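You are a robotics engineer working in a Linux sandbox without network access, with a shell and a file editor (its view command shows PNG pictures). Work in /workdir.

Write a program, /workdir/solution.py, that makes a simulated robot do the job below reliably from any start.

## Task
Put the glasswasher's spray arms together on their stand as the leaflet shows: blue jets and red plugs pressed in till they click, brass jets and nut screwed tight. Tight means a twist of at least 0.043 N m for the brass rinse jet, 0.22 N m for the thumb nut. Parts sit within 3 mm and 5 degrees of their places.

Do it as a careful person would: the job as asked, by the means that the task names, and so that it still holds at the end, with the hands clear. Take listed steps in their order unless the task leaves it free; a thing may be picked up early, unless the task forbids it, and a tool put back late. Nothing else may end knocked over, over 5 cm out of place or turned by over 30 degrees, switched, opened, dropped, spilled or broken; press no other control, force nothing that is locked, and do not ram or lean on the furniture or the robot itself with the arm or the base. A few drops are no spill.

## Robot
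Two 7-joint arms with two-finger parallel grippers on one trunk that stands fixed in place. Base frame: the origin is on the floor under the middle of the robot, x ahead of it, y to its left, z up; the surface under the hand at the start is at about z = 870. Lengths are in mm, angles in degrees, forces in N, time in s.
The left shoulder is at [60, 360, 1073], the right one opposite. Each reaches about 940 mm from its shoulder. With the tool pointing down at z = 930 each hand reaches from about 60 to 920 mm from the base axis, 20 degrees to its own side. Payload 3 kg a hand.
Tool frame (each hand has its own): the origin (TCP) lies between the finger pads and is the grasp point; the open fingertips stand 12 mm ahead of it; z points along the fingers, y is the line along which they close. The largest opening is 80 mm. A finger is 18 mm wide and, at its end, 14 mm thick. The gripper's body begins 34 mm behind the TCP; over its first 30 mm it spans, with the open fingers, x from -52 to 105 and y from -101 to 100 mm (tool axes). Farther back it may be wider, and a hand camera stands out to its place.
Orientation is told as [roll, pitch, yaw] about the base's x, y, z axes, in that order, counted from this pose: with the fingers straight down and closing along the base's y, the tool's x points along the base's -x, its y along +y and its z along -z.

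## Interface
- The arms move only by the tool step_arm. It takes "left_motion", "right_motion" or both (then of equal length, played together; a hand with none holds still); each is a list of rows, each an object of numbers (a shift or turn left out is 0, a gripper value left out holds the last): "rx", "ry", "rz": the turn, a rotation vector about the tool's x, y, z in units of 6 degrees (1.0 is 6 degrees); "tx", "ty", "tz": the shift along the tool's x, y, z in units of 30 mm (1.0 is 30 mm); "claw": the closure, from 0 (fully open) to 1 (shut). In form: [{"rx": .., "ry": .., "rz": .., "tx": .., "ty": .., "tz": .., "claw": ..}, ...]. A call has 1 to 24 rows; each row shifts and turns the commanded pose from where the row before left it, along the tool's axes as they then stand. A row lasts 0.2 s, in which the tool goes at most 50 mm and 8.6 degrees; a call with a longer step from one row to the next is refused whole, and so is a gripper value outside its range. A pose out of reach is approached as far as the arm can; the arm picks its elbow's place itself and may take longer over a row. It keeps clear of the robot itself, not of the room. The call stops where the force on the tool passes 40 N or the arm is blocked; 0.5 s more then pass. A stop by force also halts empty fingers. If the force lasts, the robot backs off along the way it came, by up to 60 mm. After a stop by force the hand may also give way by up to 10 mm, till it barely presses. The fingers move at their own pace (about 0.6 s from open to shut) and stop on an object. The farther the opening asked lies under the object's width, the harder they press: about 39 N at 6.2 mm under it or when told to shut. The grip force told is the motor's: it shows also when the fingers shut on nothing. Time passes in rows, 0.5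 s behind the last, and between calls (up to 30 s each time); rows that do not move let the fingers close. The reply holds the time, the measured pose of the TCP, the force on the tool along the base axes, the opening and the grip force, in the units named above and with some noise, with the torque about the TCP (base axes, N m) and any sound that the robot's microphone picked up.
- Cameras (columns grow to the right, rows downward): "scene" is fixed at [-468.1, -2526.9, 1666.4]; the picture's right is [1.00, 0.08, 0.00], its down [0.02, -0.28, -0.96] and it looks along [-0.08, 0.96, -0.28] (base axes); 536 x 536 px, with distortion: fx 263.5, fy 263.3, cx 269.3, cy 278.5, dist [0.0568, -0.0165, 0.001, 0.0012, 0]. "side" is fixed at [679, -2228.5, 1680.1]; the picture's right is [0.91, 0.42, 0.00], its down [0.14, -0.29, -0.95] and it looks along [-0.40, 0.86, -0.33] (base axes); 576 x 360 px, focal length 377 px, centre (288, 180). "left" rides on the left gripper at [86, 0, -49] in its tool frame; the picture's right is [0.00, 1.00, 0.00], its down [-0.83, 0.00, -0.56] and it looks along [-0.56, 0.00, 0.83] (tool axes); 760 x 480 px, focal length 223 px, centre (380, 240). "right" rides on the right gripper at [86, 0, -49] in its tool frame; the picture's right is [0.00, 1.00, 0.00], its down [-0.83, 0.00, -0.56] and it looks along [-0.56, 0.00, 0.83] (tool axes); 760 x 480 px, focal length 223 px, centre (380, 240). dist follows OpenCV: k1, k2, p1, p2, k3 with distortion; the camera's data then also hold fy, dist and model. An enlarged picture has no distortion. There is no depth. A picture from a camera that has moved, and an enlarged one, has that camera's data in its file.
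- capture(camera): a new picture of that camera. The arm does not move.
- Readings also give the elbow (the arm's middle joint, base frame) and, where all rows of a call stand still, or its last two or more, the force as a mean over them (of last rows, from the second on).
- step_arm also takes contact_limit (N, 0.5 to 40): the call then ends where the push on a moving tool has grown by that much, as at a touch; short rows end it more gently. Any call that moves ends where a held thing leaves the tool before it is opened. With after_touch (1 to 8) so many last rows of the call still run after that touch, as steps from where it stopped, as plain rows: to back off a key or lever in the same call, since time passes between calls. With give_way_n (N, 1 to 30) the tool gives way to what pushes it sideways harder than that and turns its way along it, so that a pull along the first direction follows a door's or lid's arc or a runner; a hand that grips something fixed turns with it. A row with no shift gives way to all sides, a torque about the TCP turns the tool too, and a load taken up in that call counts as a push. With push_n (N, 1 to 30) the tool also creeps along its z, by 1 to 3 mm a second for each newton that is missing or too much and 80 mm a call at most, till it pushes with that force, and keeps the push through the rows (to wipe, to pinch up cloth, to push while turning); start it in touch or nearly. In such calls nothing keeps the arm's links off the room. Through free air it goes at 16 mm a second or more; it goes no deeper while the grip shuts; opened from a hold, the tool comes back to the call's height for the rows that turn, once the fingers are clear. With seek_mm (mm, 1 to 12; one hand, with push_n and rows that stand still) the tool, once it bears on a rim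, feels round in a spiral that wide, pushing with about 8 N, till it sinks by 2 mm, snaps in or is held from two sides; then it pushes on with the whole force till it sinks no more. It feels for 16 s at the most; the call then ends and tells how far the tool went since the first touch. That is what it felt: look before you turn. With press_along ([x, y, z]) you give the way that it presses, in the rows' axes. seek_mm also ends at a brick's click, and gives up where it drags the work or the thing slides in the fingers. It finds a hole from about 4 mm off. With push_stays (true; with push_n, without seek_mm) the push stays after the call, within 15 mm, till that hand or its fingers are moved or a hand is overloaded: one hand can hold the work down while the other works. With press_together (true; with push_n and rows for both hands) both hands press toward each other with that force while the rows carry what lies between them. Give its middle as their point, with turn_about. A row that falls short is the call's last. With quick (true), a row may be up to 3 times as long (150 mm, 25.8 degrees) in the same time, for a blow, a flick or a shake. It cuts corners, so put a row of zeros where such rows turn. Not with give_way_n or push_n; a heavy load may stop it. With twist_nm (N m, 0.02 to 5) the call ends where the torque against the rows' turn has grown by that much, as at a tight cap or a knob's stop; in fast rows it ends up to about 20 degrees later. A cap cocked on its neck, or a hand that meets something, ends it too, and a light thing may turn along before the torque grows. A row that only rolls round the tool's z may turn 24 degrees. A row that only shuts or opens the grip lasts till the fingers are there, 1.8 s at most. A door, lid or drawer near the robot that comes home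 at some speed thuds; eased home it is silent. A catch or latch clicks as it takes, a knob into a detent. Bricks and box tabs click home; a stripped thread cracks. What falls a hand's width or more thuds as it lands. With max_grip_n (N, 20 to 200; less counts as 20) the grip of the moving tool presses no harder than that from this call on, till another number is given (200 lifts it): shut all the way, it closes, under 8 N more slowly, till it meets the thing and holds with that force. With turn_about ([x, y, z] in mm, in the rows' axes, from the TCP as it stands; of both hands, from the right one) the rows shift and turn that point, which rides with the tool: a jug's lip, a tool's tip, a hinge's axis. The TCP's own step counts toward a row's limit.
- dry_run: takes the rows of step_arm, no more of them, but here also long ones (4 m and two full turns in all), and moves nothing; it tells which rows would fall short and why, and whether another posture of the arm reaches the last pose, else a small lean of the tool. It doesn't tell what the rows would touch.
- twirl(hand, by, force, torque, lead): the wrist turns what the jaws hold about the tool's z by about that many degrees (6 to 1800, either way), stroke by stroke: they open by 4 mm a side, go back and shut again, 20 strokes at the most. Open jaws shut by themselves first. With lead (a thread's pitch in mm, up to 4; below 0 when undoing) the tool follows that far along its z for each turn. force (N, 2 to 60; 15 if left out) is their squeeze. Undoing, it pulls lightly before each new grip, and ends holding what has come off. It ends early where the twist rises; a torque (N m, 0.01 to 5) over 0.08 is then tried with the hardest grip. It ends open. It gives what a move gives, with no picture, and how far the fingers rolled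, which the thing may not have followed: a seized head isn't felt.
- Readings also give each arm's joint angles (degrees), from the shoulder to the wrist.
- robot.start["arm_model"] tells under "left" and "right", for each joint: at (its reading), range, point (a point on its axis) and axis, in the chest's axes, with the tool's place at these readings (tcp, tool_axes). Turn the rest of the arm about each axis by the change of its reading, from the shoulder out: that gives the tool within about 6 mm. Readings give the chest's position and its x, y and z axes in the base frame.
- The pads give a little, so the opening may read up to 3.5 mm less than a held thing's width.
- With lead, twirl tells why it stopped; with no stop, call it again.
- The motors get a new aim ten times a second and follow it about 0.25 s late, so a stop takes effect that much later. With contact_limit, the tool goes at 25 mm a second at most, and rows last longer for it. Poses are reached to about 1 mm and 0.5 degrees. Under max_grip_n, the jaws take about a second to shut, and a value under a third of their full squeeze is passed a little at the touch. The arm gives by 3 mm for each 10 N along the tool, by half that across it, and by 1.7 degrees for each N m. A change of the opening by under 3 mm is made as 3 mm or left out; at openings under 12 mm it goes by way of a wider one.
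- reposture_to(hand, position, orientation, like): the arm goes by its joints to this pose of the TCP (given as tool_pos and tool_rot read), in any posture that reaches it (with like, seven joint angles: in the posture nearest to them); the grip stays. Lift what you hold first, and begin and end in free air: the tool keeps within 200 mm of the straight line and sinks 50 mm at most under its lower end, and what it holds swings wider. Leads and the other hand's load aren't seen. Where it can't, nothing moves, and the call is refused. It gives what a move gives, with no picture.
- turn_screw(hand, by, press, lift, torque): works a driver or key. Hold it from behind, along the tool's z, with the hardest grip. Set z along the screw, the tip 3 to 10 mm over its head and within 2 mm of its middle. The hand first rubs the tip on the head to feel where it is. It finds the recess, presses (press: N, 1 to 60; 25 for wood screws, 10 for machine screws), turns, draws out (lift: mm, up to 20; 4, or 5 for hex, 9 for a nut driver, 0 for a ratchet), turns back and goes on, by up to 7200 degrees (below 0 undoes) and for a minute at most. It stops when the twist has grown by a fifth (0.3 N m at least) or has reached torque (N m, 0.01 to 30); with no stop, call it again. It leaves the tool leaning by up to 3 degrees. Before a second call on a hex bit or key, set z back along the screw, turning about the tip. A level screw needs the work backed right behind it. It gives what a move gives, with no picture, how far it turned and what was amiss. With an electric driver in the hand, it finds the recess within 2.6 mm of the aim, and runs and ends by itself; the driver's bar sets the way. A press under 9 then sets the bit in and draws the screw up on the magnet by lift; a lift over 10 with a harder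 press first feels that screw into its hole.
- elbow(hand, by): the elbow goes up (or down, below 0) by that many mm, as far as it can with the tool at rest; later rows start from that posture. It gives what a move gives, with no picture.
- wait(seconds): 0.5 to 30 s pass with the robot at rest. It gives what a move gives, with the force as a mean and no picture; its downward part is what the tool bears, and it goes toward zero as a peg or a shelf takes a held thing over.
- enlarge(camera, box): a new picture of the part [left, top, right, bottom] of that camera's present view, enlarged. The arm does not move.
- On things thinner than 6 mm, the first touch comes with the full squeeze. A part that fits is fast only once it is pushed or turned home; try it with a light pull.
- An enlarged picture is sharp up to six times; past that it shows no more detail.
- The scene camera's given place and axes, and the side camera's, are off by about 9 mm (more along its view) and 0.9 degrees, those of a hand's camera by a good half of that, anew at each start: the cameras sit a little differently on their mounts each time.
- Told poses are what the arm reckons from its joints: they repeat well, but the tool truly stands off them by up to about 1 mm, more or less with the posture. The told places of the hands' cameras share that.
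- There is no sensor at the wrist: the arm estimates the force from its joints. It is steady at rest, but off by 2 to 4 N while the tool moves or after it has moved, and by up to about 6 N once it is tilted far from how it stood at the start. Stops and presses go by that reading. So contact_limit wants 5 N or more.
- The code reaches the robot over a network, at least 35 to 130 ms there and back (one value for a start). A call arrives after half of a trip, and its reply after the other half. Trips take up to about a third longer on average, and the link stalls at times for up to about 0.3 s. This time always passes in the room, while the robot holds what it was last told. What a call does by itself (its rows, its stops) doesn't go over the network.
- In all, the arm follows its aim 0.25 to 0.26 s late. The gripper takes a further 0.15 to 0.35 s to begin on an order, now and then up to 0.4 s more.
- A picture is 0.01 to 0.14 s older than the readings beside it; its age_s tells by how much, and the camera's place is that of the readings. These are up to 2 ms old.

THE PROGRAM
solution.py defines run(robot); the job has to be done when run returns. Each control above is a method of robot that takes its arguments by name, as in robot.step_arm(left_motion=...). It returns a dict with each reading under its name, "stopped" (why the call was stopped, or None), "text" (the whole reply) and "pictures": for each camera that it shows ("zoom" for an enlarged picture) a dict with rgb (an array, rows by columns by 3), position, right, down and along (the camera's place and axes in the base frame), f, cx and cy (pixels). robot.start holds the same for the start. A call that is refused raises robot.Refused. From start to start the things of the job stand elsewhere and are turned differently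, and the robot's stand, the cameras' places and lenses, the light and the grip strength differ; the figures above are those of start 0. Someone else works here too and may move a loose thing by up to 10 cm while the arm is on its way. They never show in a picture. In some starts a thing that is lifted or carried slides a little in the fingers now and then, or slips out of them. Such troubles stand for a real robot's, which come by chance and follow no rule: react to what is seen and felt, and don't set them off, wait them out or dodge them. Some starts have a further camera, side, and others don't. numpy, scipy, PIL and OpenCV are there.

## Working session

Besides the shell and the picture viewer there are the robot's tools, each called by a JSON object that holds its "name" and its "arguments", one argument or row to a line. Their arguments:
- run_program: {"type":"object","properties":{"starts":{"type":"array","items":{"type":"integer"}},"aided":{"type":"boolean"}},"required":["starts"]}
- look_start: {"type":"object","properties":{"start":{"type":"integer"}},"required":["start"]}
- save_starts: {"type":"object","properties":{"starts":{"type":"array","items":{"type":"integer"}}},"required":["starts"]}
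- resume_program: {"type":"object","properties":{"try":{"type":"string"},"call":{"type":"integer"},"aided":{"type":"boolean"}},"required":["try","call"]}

Start 0 reads:
time_s: 0.0
left_tool_pos: [604.8, 179.9, 1211.9]
left_tool_rot: [0.0, 0.0, 0.0]
left_force: [0.0, 0.0, 0.0]
left_wrist_torque: [0.0, 0.0, 0.0]
left_gripper_width: 79.9
left_finger_force: 0.2
left_joint angles: [13.8, 2.1, 4.5, 95.2, -0.2, 82.7, 18.4]
left_elbow: [149.9, 331.1, 1386.0]
right_tool_pos: [481.1, -211.8, 1211.1]
right_tool_rot: [0.0, -0.1, -0.2]
right_force: [0.0, 0.0, 0.0]
right_wrist_torque: [0.0, 0.0, 0.0]
right_gripper_width: 79.9
right_finger_force: 0.1
right_joint angles: [8.2, -20.9, 9.3, 119.8, 3.3, 80.8, 16.6]
right_elbow: [22.0, -352.1, 1397.0]
chest position: [0.2, 0.0, 1073.0]
chest axes: [[1.0, -0.0004, 0.0], [0.0004, 1.0, 0.0], [0.0, 0.0, 1.0]]
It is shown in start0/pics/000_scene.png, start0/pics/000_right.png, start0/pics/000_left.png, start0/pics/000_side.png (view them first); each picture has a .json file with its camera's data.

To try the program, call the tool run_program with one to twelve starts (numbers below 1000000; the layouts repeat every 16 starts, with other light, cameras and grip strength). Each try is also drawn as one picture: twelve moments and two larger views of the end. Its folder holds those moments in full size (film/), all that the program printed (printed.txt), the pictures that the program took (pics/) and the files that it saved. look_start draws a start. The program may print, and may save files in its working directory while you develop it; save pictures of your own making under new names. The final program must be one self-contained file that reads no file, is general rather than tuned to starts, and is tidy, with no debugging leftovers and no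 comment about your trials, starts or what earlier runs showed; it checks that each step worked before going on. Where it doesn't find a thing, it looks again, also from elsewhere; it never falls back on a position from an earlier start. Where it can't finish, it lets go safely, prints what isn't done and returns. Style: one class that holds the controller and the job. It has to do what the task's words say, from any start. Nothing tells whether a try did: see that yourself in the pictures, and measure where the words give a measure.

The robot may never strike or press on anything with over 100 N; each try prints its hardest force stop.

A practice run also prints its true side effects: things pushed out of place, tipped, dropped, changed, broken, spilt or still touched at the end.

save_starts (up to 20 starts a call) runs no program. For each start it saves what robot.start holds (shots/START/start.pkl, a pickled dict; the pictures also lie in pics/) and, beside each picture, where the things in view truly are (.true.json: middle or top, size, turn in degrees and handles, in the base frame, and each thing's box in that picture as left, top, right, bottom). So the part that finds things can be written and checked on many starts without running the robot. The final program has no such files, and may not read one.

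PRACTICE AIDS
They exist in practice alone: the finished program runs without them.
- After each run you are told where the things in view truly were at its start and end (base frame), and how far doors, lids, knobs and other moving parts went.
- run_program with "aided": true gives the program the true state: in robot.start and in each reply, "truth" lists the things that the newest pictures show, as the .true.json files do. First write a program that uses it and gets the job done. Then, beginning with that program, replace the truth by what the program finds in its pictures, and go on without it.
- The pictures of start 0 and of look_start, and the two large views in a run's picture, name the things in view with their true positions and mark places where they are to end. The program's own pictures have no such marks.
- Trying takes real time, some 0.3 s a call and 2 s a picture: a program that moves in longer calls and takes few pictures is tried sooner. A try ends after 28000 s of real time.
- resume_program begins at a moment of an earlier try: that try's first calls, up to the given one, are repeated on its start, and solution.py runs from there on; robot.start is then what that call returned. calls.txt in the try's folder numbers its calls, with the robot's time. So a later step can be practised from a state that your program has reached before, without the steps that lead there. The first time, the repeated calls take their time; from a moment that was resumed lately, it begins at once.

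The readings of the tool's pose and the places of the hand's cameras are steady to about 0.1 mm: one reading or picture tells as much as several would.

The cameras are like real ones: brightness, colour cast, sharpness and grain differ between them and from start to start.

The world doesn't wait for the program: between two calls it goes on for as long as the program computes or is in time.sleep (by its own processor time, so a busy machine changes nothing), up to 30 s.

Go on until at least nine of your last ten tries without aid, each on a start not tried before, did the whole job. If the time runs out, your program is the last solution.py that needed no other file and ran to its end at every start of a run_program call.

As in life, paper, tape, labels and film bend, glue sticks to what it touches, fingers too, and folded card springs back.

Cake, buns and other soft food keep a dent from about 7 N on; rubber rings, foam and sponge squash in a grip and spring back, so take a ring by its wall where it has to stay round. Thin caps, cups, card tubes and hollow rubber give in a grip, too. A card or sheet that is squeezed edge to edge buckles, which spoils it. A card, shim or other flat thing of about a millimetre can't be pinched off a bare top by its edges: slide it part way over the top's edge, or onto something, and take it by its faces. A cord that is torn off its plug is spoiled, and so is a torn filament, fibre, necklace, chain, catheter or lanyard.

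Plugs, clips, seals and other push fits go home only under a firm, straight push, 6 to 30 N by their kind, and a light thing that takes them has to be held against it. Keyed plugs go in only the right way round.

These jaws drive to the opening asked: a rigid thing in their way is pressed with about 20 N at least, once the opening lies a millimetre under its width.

```bash
cd /workdir; ls -laR . | head -50; for f in start0/pics/*.json; do echo $f; cat $f; echo; done; nproc; free -g; python3 -c "import cv2, numpy, scipy; print(cv2.__version__, numpy.__version__, scipy.__version__)"
```

```text
.:
total 16
drwxr-xr-x  4 agent agent 4096 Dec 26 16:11 .
drwxr-xr-x 22 root  root  4096 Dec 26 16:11 ..
drwxr-xr-x  2 agent agent 4096 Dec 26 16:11 pics
drwxr-xr-x  3 agent agent 4096 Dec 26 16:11 start0

./pics:
total 8
drwxr-xr-x 2 agent agent 4096 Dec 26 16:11 .
drwxr-xr-x 4 agent agent 4096 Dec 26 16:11 ..

./start0:
total 12
drwxr-xr-x 3 agent agent 4096 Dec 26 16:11 .
drwxr-xr-x 4 agent agent 4096 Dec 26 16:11 ..
drwxr-xr-x 2 agent agent 4096 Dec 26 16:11 pics

./start0/pics:
total 1772
drwxr-xr-x 2 agent agent   4096 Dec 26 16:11 .
drwxr-xr-x 3 agent agent   4096 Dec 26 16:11 ..
-rw-r--r-- 1 agent agent    194 Jan  1  1970 000_left.json
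-rw-r--r-- 1 agent agent 538683 Jan  1  1970 000_left.png
-rw-r--r-- 1 agent agent    196 Jan  1  1970 000_right.json
-rw-r--r-- 1 agent agent 480019 Jan  1  1970 000_right.png
-rw-r--r-- 1 agent agent    272 Jan  1  1970 000_scene.json
-rw-r--r-- 1 agent agent 423010 Jan  1  1970 000_scene.png
-rw-r--r-- 1 agent agent    196 Jan  1  1970 000_side.json
-rw-r--r-- 1 agent agent 336313 Jan  1  1970 000_side.png
start0/pics/000_left.json
{"position": [518.7, 180.7, 1260.6], "right": [0.002, 1.0, -0.0006], "down": [0.8274, -0.0013, 0.5616], "along": [0.5616, -0.0015, -0.8274], "f": 222.7, "cx": 380.0, "cy": 240.0, "age_s": 0.027}
start0/pics/000_right.json
{"position": [394.1, -211.3, 1260.5], "right": [0.0042, 1.0, -0.0009], "down": [0.8267, -0.0029, 0.5627], "along": [0.5627, -0.0031, -0.8267], "f": 222.7, "cx": 380.0, "cy": 240.0, "age_s": 0.045}
start0/pics/000_scene.json
{"position": [-468.1, -2526.9, 1666.4], "right": [0.9966, 0.0824, 0.0], "down": [0.0233, -0.282, -0.9591], "along": [-0.079, 0.9559, -0.283], "f": 263.5, "cx": 269.3, "cy": 278.5, "fy": 263.3, "dist": [0.0568, -0.0165, 0.001, 0.0012, 0], "model": "radial", "age_s": 0.038}
start0/pics/000_side.json
{"position": [679.0, -2228.5, 1680.1], "right": [0.9062, 0.4229, 0.0], "down": [0.1375, -0.2946, -0.9457], "along": [-0.3999, 0.857, -0.3251], "f": 376.9, "cx": 288.0, "cy": 180.0, "age_s": 0.042}
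2
               total        used        free      shared  buff/cache   available
Mem:               3           0           3           0           0           3
Swap:              0           0           0
4.12.0 2.3.5 1.16.1
```

View /workdir/start0/pics/000_scene.png

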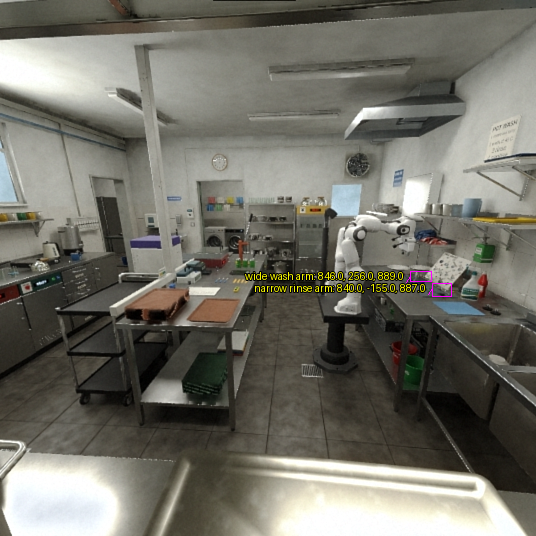

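View /workdir/start0/pics/000_right.png

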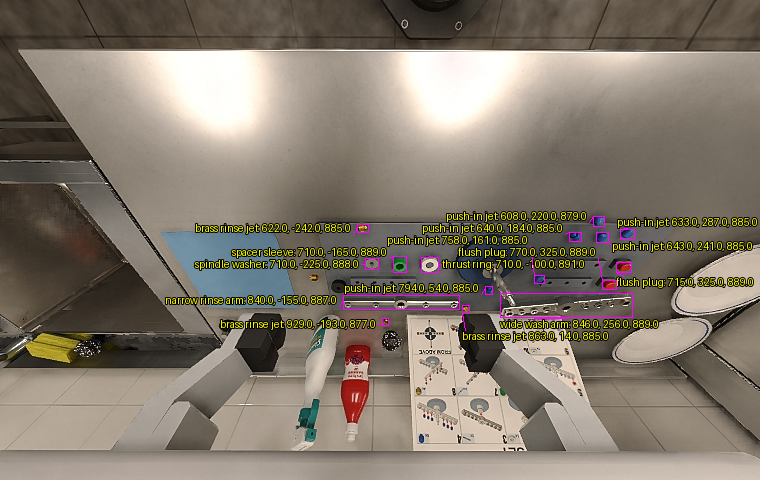

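View /workdir/start0/pics/000_left.png

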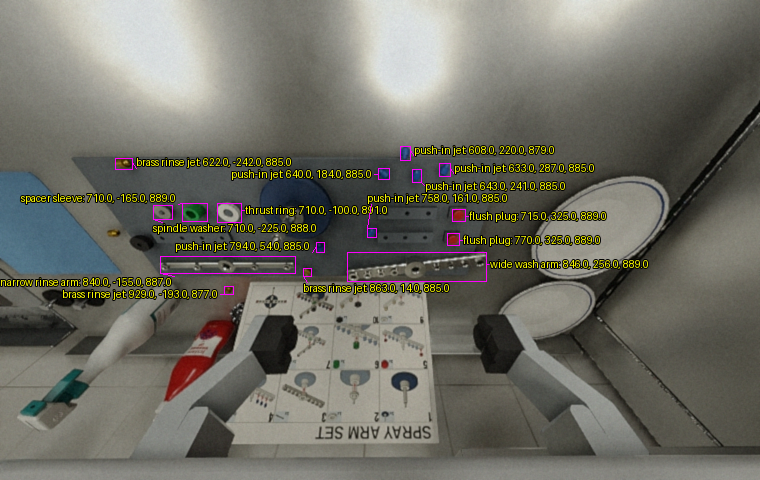

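View /workdir/start0/pics/000_side.png

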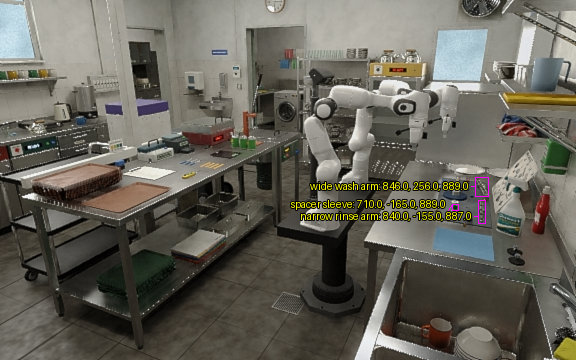

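{"name": "save_starts", "arguments": {
  "starts": [0,1,2,3,4,5,6,7,8,9,10,11,12,13,14,15]
}}

```text
shots/0: start.pkl, pics/000_scene.true.json, pics/000_right.true.json, pics/000_left.true.json, pics/000_side.true.json
shots/1: start.pkl, pics/000_scene.true.json, pics/000_right.true.json, pics/000_left.true.json, pics/000_side.true.json
shots/2: start.pkl, pics/000_scene.true.json, pics/000_right.true.json, pics/000_left.true.json, pics/000_side.true.json
shots/3: start.pkl, pics/000_scene.true.json, pics/000_right.true.json, pics/000_left.true.json, pics/000_side.true.json
shots/4: start.pkl, pics/000_scene.true.json, pics/000_right.true.json, pics/000_left.true.json, pics/000_side.true.json
shots/5: start.pkl, pics/000_scene.true.json, pics/000_right.true.json, pics/000_left.true.json, pics/000_side.true.json
shots/6: start.pkl, pics/000_scene.true.json, pics/000_right.true.json, pics/000_left.true.json, pics/000_side.true.json
shots/7: start.pkl, pics/000_scene.true.json, pics/000_right.true.json, pics/000_left.true.json, pics/000_side.true.json
shots/8: start.pkl, pics/000_scene.true.json, pics/000_right.true.json, pics/000_left.true.json, pics/000_side.true.json
shots/9: start.pkl, pics/000_scene.true.json, pics/000_right.true.json, pics/000_left.true.json, pics/000_side.true.json
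shots/10: start.pkl, pics/000_scene.true.json, pics/000_right.true.json, pics/000_left.true.json, pics/000_side.true.json
shots/11: start.pkl, pics/000_scene.true.json, pics/000_right.true.json, pics/000_left.true.json, pics/000_side.true.json
shots/12: start.pkl, pics/000_scene.true.json, pics/000_right.true.json, pics/000_left.true.json, pics/000_side.true.json
shots/13: start.pkl, pics/000_scene.true.json, pics/000_right.true.json, pics/000_left.true.json, pics/000_side.true.json
shots/14: start.pkl, pics/000_scene.true.json, pics/000_right.true.json, pics/000_left.true.json, pics/000_side.true.json
shots/15: start.pkl, pics/000_scene.true.json, pics/000_right.true.json, pics/000_left.true.json, pics/000_side.true.json
```

```bash
cd /workdir; cat > solution.py <<'EOF'
import pickle, numpy as np
from PIL import Image
def run(robot):
    s = robot.start
    print({k:(v if k not in('pictures',) else list(v)) for k,v in s.items()})
    r = robot.enlarge(camera='left', box=[220,270,450,450])
    print({k:(v if k not in('pictures',) else list(v)) for k,v in r.items()})
    print({k:(v if k!='rgb' else v.shape) for k,v in r['pictures']['zoom'].items()})
    r = robot.enlarge(camera='left', box=[90,130,300,300])
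    r = robot.enlarge(camera='left', box=[290,130,500,300])
    print([m for m in dir(robot)])
EOF
```

```text
(no output)
```

{"name": "run_program", "arguments": {
  "starts": [0],
  "aided": true
}}

```text
start 0: the program ran to its end; ended at 0 s after 3 calls; force stops 0; side effects: none; picture: runs/002_start0/film.png
truly, at the start (base frame, mm): thrust ring middle [710.0, -100.0, 891.0], turned -90.0 degrees; wide wash arm middle [846.0, 256.0, 889.0], turned -82.0 degrees; spacer sleeve middle [710.0, -165.0, 889.0], turned -90.0 degrees; narrow rinse arm middle [840.0, -155.0, 887.0], turned -90.0 degrees; spindle washer middle [710.0, -225.0, 888.0], turned -90.0 degrees; push-in jet middle [643.0, 241.0, 885.0], turned 26.0 degrees; push-in jet middle [633.0, 287.0, 885.0], turned 180.0 degrees; push-in jet middle [758.0, 161.0, 885.0], turned -103.0 degrees; push-in jet middle [640.0, 184.0, 885.0], turned 179.0 degrees; push-in jet middle [608.0, 220.0, 879.0], turned -159.0 degrees; push-in jet middle [794.0, 54.0, 885.0], turned 173.0 degrees; flush plug middle [715.0, 325.0, 889.0], turned -90.0 degrees; flush plug middle [770.0, 325.0, 889.0], turned -90.0 degrees; brass rinse jet middle [863.0, 14.0, 885.0], turned -146.0 degrees; brass rinse jet middle [929.0, -193.0, 877.0], turned -35.0 degrees; brass rinse jet middle [622.0, -242.0, 885.0], turned -81.0 degrees
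truly, at the end (base frame, mm): thrust ring middle [710.0, -100.0, 891.0], turned -90.0 degrees; wide wash arm middle [846.0, 256.0, 889.0], turned -82.0 degrees; spacer sleeve middle [710.0, -165.0, 889.0], turned -90.0 degrees; narrow rinse arm middle [840.0, -155.0, 887.0], turned -90.0 degrees; spindle washer middle [710.0, -225.0, 888.0], turned -90.0 degrees; push-in jet middle [643.0, 241.0, 885.0], turned 26.0 degrees; push-in jet middle [633.0, 287.0, 885.0], turned 180.0 degrees; push-in jet middle [758.0, 161.0, 885.0], turned -103.0 degrees; push-in jet middle [640.0, 184.0, 885.0], turned 179.0 degrees; push-in jet middle [608.0, 220.0, 879.0], turned -159.0 degrees; push-in jet middle [794.0, 54.0, 885.0], turned 173.0 degrees; flush plug middle [715.0, 325.0, 889.0], turned -90.0 degrees; flush plug middle [770.0, 325.0, 889.0], turned -90.0 degrees; brass rinse jet middle [863.0, 14.0, 885.0], turned -146.0 degrees; brass rinse jet middle [929.0, -193.0, 877.0], turned -35.0 degrees; brass rinse jet middle [622.0, -242.0, 885.0], turned -81.0 degrees
lt': 0, 'foot_top_z': [878.0, 897.0]}, {'name': 'spindle washer', 'centre': [710.0, -225.0, 888.0], 'size': [28.0, 28.0, 3.0], 'yaw': -90.0, 'tilt': 0, 'foot_top_z': [887.0, 890.0]}, {'name': 'push-in jet', 'centre': [643.0, 241.0, 885.0], 'size': [15.0, 15.0, 20.0], 'yaw': 26.0, 'tilt': 90, 'foot_top_z': [878.0, 893.0]}, {'name': 'push-in jet', 'centre': [633.0, 287.0, 885.0], 'size': [15.0, 15.0, 20.0], 'yaw': 180.0, 'tilt': 90, 'foot_top_z': [878.0, 893.0]}, {'name': 'push-in jet', 'centre': [758.0, 161.0, 885.0], 'size': [15.0, 15.0, 20.0], 'yaw': -103.0, 'tilt': 90, 'foot_top_z': [878.0, 893.0]}, {'name': 'push-in jet', 'centre': [640.0, 184.0, 885.0], 'size': [15.0, 15.0, 20.0], 'yaw': 179.0, 'tilt':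 90, 'foot_top_z': [878.0, 893.0]}, {'name': 'push-in jet', 'centre': [608.0, 220.0, 879.0], 'size': [15.0, 15.0, 20.0], 'yaw': -159.0, 'tilt': 114, 'foot_top_z': [867.0, 891.0]}, {'name': 'push-in jet', 'centre': [794.0, 54.0, 885.0], 'size': [15.0, 15.0, 20.0], 'yaw': 173.0, 'tilt': 90, 'foot_top_z': [878.0, 893.0]}, {'name': 'flush plug', 'centre': [715.0, 325.0, 889.0], 'size': [21.0, 21.0, 16.0], 'yaw': -90.0, 'tilt': 0, 'foot_top_z': [881.0, 897.0]}, {'name': 'flush plug', 'centre': [770.0, 325.0, 889.0], 'size': [21.0, 21.0, 16.0], 'yaw': -90.0, 'tilt': 0, 'foot_top_z': [881.0, 897.0]}, {'name': 'brass rinse jet', 'centre': [863.0, 14.0, 885.0], 'size': [15.0, 15.0, 19.0], 'yaw': -146.0, 'tilt': 90, 'foot_top_z': [878.0, 893.0]}, {'name': 'brass rinse jet', 'centre': [929.0, -193.0, 877.0], 'size': [15.0, 15.0, 19.0], 'yaw': -35.0, 'tilt': 90, 'foot_top_z': [870.0, 885.0]}, {'name': 'brass rinse jet', 'centre': [622.0, -242.0, 885.0], 'size': [15.0, 15.0, 19.0], 'yaw': -81.0, 'tilt': 90, 'foot_top_z': [878.0, 893.0]}], 'pictures': ['zoom']}
{'position': array([ 518.7,  180.9, 1260.5]), 'right': array([ 9.e-04,  1.e+00, -5.e-04]), 'down': array([ 8.273e-01, -5.000e-04,  5.618e-01]), 'along': array([ 0.5618, -0.0009, -0.8273]), 'f': 593.8, 'cx': 500.0, 'cy': -80.0, 'age_s': 0.05, 'rgb': (480, 760, 3)}
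['Refused', '__class__', '__delattr__', '__dict__', '__dir__', '__doc__', '__eq__', '__firstlineno__', '__format__', '__ge__', '__getattr__', '__getattribute__', '__getstate__', '__gt__', '__hash__', '__init__', '__init_subclass__', '__le__', '__lt__', '__module__', '__ne__', '__new__', '__reduce__', '__reduce_ex__', '__repr__', '__setattr__', '__sizeof__', '__static_attributes__', '__str__', '__subclasshook__', '__weakref__', '_answer', '_n', 'start']
```

```bash
cd /workdir; ls -R runs | head -50; head -c 3500 runs/002_start0/printed.txt; echo; cat runs/002_start0/calls.txt; cat shots/0/pics/000_left.true.json
```

```text
runs:
002_start0

runs/002_start0:
calls.txt
film
film.png
pics
printed.txt
solution.py

runs/002_start0/film:
00_0s.png
01_0s.png
02_0s.png
03_0s.png
04_0s.png
05_0s.png
06_0s.png
07_0s.png
08_0s.png
09_0s.png
10_0s.png
11_0s.png

runs/002_start0/pics:
000_left.json
000_left.png
000_right.json
000_right.png
000_scene.json
000_scene.png
000_side.json
000_side.png
001_zoom.json
001_zoom.png
002_zoom.json
002_zoom.png
003_zoom.json
003_zoom.png
{'stopped': None, 'text': 'time_s: 0.0\nleft_tool_pos: [604.8, 179.9, 1211.9]\nleft_tool_rot: [0.0, 0.0, 0.0]\nleft_force: [0.0, 0.0, 0.0]\nleft_wrist_torque: [0.0, 0.0, 0.0]\nleft_gripper_width: 79.9\nleft_finger_force: 0.2\nleft_joint angles: [13.8, 2.1, 4.5, 95.2, -0.2, 82.7, 18.4]\nleft_elbow: [149.9, 331.1, 1386.0]\nright_tool_pos: [481.1, -211.8, 1211.1]\nright_tool_rot: [0.0, -0.1, -0.2]\nright_force: [0.0, 0.0, 0.0]\nright_wrist_torque: [0.0, 0.0, 0.0]\nright_gripper_width: 79.9\nright_finger_force: 0.1\nright_joint angles: [8.2, -20.9, 9.3, 119.8, 3.3, 80.8, 16.6]\nright_elbow: [22.0, -352.1, 1397.0]\nchest position: [0.2, 0.0, 1073.0]\nchest axes: [[1.0, -0.0004, 0.0], [0.0004, 1.0, 0.0], [0.0, 0.0, 1.0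]]', 'time_s': 0.0, 'left_tool_pos': [604.8, 179.9, 1211.9], 'left_tool_rot': [0.0, 0.0, 0.0], 'left_force': [0.0, 0.0, 0.0], 'left_wrist_torque': [0.0, 0.0, 0.0], 'left_gripper_width': 79.9, 'left_finger_force': 0.2, 'left_joint angles': [13.8, 2.1, 4.5, 95.2, -0.2, 82.7, 18.4], 'left_elbow': [149.9, 331.1, 1386.0], 'right_tool_pos': [481.1, -211.8, 1211.1], 'right_tool_rot': [0.0, -0.1, -0.2], 'right_force': [0.0, 0.0, 0.0], 'right_wrist_torque': [0.0, 0.0, 0.0], 'right_gripper_width': 79.9, 'right_finger_force': 0.1, 'right_joint angles': [8.2, -20.9, 9.3, 119.8, 3.3, 80.8, 16.6], 'right_elbow': [22.0, -352.1, 1397.0], 'chest position': [0.2, 0.0, 1073.0], 'chest axes': [[1.0, -0.0004, 0.0], [0.0004, 1.0, 0.0], [0.0, 0.0, 1.0]], 'truth': [{'name': 'thrust ring', 'centre': [710.0, -100.0, 891.0], 'size': [36.0, 36.0, 8.0], 'yaw': -90.0, 'tilt': 0, 'foot_top_z': [887.0, 895.0]}, {'name': 'wide wash arm', 'centre': [846.0, 256.0, 889.0], 'size': [302.0, 46.0, 23.0], 'yaw': -82.0, 'tilt': 0, 'foot_top_z': [878.0, 901.0]}, {'name': 'spacer sleeve', 'centre': [710.0, -165.0, 889.0], 'size': [27.0, 27.0, 22.0], 'yaw': -90.0, 'tilt': 0, 'foot_top_z': [878.0, 900.0]}, {'name': 'narrow rinse arm', 'centre': [840.0, -155.0, 887.0], 'size': [290.0, 34.0, 19.0], 'yaw': -90.0, 'tilt': 0, 'foot_top_z': [878.0, 897.0]}, {'name': 'spindle washer', 'centre': [710.0, -225.0, 888.0], 'size': [28.0, 28.0, 3.0], 'yaw': -90.0, 'tilt': 0, 'foot_top_z': [887.0, 890.0]}, {'name': 'push-in jet', 'centre': [643.0, 241.0, 885.0], 'size': [15.0, 15.0, 20.0], 'yaw': 26.0, 'tilt': 90, 'foot_top_z': [878.0, 893.0]}, {'name': 'push-in jet', 'centre': [633.0, 287.0, 885.0], 'size': [15.0, 15.0, 20.0], 'yaw': 180.0, 'tilt': 90, 'foot_top_z': [878.0, 893.0]}, {'name': 'push-in jet', 'centre': [758.0, 161.0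, 885.0], 'size': [15.0, 15.0, 20.0], 'yaw': -103.0, 'tilt': 90, 'foot_top_z': [878.0, 893.0]}, {'name': 'push-in jet', 'centre': [640.0, 184.0, 885.0], 'size': [15.0, 15.0, 20.0], 'yaw': 179.0, 'tilt': 90, 'foot_top_z': [878.0, 893.0]}, {'name': 'push-in jet', 'centre': [608.0, 220.0, 879.0], 'size': [15.0, 15.0, 20.0], 'yaw': -159.0, 'tilt': 114, 'foot_top_z': [867.0, 891.0]}, {'name': 'push-in jet', 'centre': [794.0, 54.0, 885.0], 'size': [15.0, 15.0, 20.0], 'yaw': 173.0, 'tilt': 90, 'foot_top_z': [878.0, 893.0]}, {'name': 'flush plug', 'centre': [715.0, 325.0, 889.0], 'size': [21.0, 21.0, 16.0], 'yaw': -90.0, 'tilt': 0, 'foot_top_z': [881.0, 897.0]}, {'name': 'flush plug', 'centre': [770.0, 325.0, 889.0], 'size': [21.0, 21.0, 16.0], 'yaw': -90.0, 'tilt': 0, 'foot_top_z': [881.0, 897.0]}, {'name': 'brass rinse jet', 'centre': [863.0, 14.0, 885.0], 'size': [15.0, 15.0, 19.0], 'yaw': -146.0, 'tilt': 90, 'foot_top_z': [878.0, 893.0]}, {'name': 'brass rinse jet'
1 0.1 s enlarge
2 0.2 s enlarge
3 0.3 s enlarge
{"time_s": 0.0, "things": [{"name": "thrust ring", "centre": [710.0, -100.0, 891.0], "size": [36.0, 36.0, 8.0], "yaw": -90.0, "tilt": 0, "foot_top_z": [887.0, 895.0], "box": [217, 203, 241, 222]}, {"name": "wide wash arm", "centre": [846.0, 256.0, 889.0], "size": [302.0, 46.0, 23.0], "yaw": -82.0, "tilt": 0, "foot_top_z": [878.0, 901.0], "box": [347, 252, 486, 281]}, {"name": "spacer sleeve", "centre": [710.0, -165.0, 889.0], "size": [27.0, 27.0, 22.0], "yaw": -90.0, "tilt": 0, "foot_top_z": [878.0, 900.0], "box": [182, 203, 207, 221]}, {"name": "narrow rinse arm", "centre": [840.0, -155.0, 887.0], "size": [290.0, 34.0, 19.0], "yaw": -90.0, "tilt": 0, "foot_top_z": [878.0, 897.0], "box": [160, 256, 295, 273]}, {"name": "spindle washer", "centre": [710.0, -225.0, 888.0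], "size": [28.0, 28.0, 3.0], "yaw": -90.0, "tilt": 0, "foot_top_z": [887.0, 890.0], "box": [153, 205, 172, 219]}, {"name": "push-in jet", "centre": [643.0, 241.0, 885.0], "size": [15.0, 15.0, 20.0], "yaw": 26.0, "tilt": 90, "foot_top_z": [878.0, 893.0], "box": [412, 169, 421, 182]}, {"name": "push-in jet", "centre": [633.0, 287.0, 885.0], "size": [15.0, 15.0, 20.0], "yaw": 180.0, "tilt": 90, "foot_top_z": [878.0, 893.0], "box": [439, 163, 450, 176]}, {"name": "push-in jet", "centre": [758.0, 161.0, 885.0], "size": [15.0, 15.0, 20.0], "yaw": -103.0, "tilt": 90, "foot_top_z": [878.0, 893.0], "box": [367, 228, 376, 237]}, {"name": "push-in jet", "centre": [640.0, 184.0, 885.0], "size": [15.0, 15.0, 20.0], "yaw": 179.0, "tilt": 90, "foot_top_z": [878.0, 893.0], "box": [378, 168, 389, 179]}, {"name": "push-in jet", "centre": [608.0, 220.0, 879.0], "size": [15.0, 15.0, 20.0], "yaw": -159.0, "tilt": 114, "foot_top_z": [867.0, 891.0], "box": [400, 146, 410, 160]}, {"name": "push-in jet", "centre": [794.0, 54.0, 885.0], "size": [15.0, 15.0, 20.0], "yaw": 173.0, "tilt": 90, "foot_top_z": [878.0, 893.0], "box": [316, 242, 324, 252]}, {"name": "flush plug", "centre": [715.0, 325.0, 889.0], "size": [21.0, 21.0, 16.0], "yaw": -90.0, "tilt": 0, "foot_top_z": [881.0, 897.0], "box": [452, 209, 465, 221]}, {"name": "flush plug", "centre": [770.0, 325.0, 889.0], "size": [21.0, 21.0, 16.0], "yaw": -90.0, "tilt": 0, "foot_top_z": [881.0, 897.0], "box": [447, 233, 459, 245]}, {"name": "brass rinse jet", "centre": [863.0, 14.0, 885.0], "size": [15.0, 15.0, 19.0], "yaw": -146.0, "tilt": 90, "foot_top_z": [878.0, 893.0], "box": [303, 268, 311, 276]}, {"name": "brass rinse jet", "centre": [929.0, -193.0, 877.0], "size": [15.0, 15.0, 19.0], "yaw": -35.0, "tilt": 90, "foot_top_z": [870.0, 885.0],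 "box": [224, 286, 233, 294]}, {"name": "brass rinse jet", "centre": [622.0, -242.0, 885.0], "size": [15.0, 15.0, 19.0], "yaw": -81.0, "tilt": 90, "foot_top_z": [878.0, 893.0], "box": [115, 158, 132, 169]}]}
```

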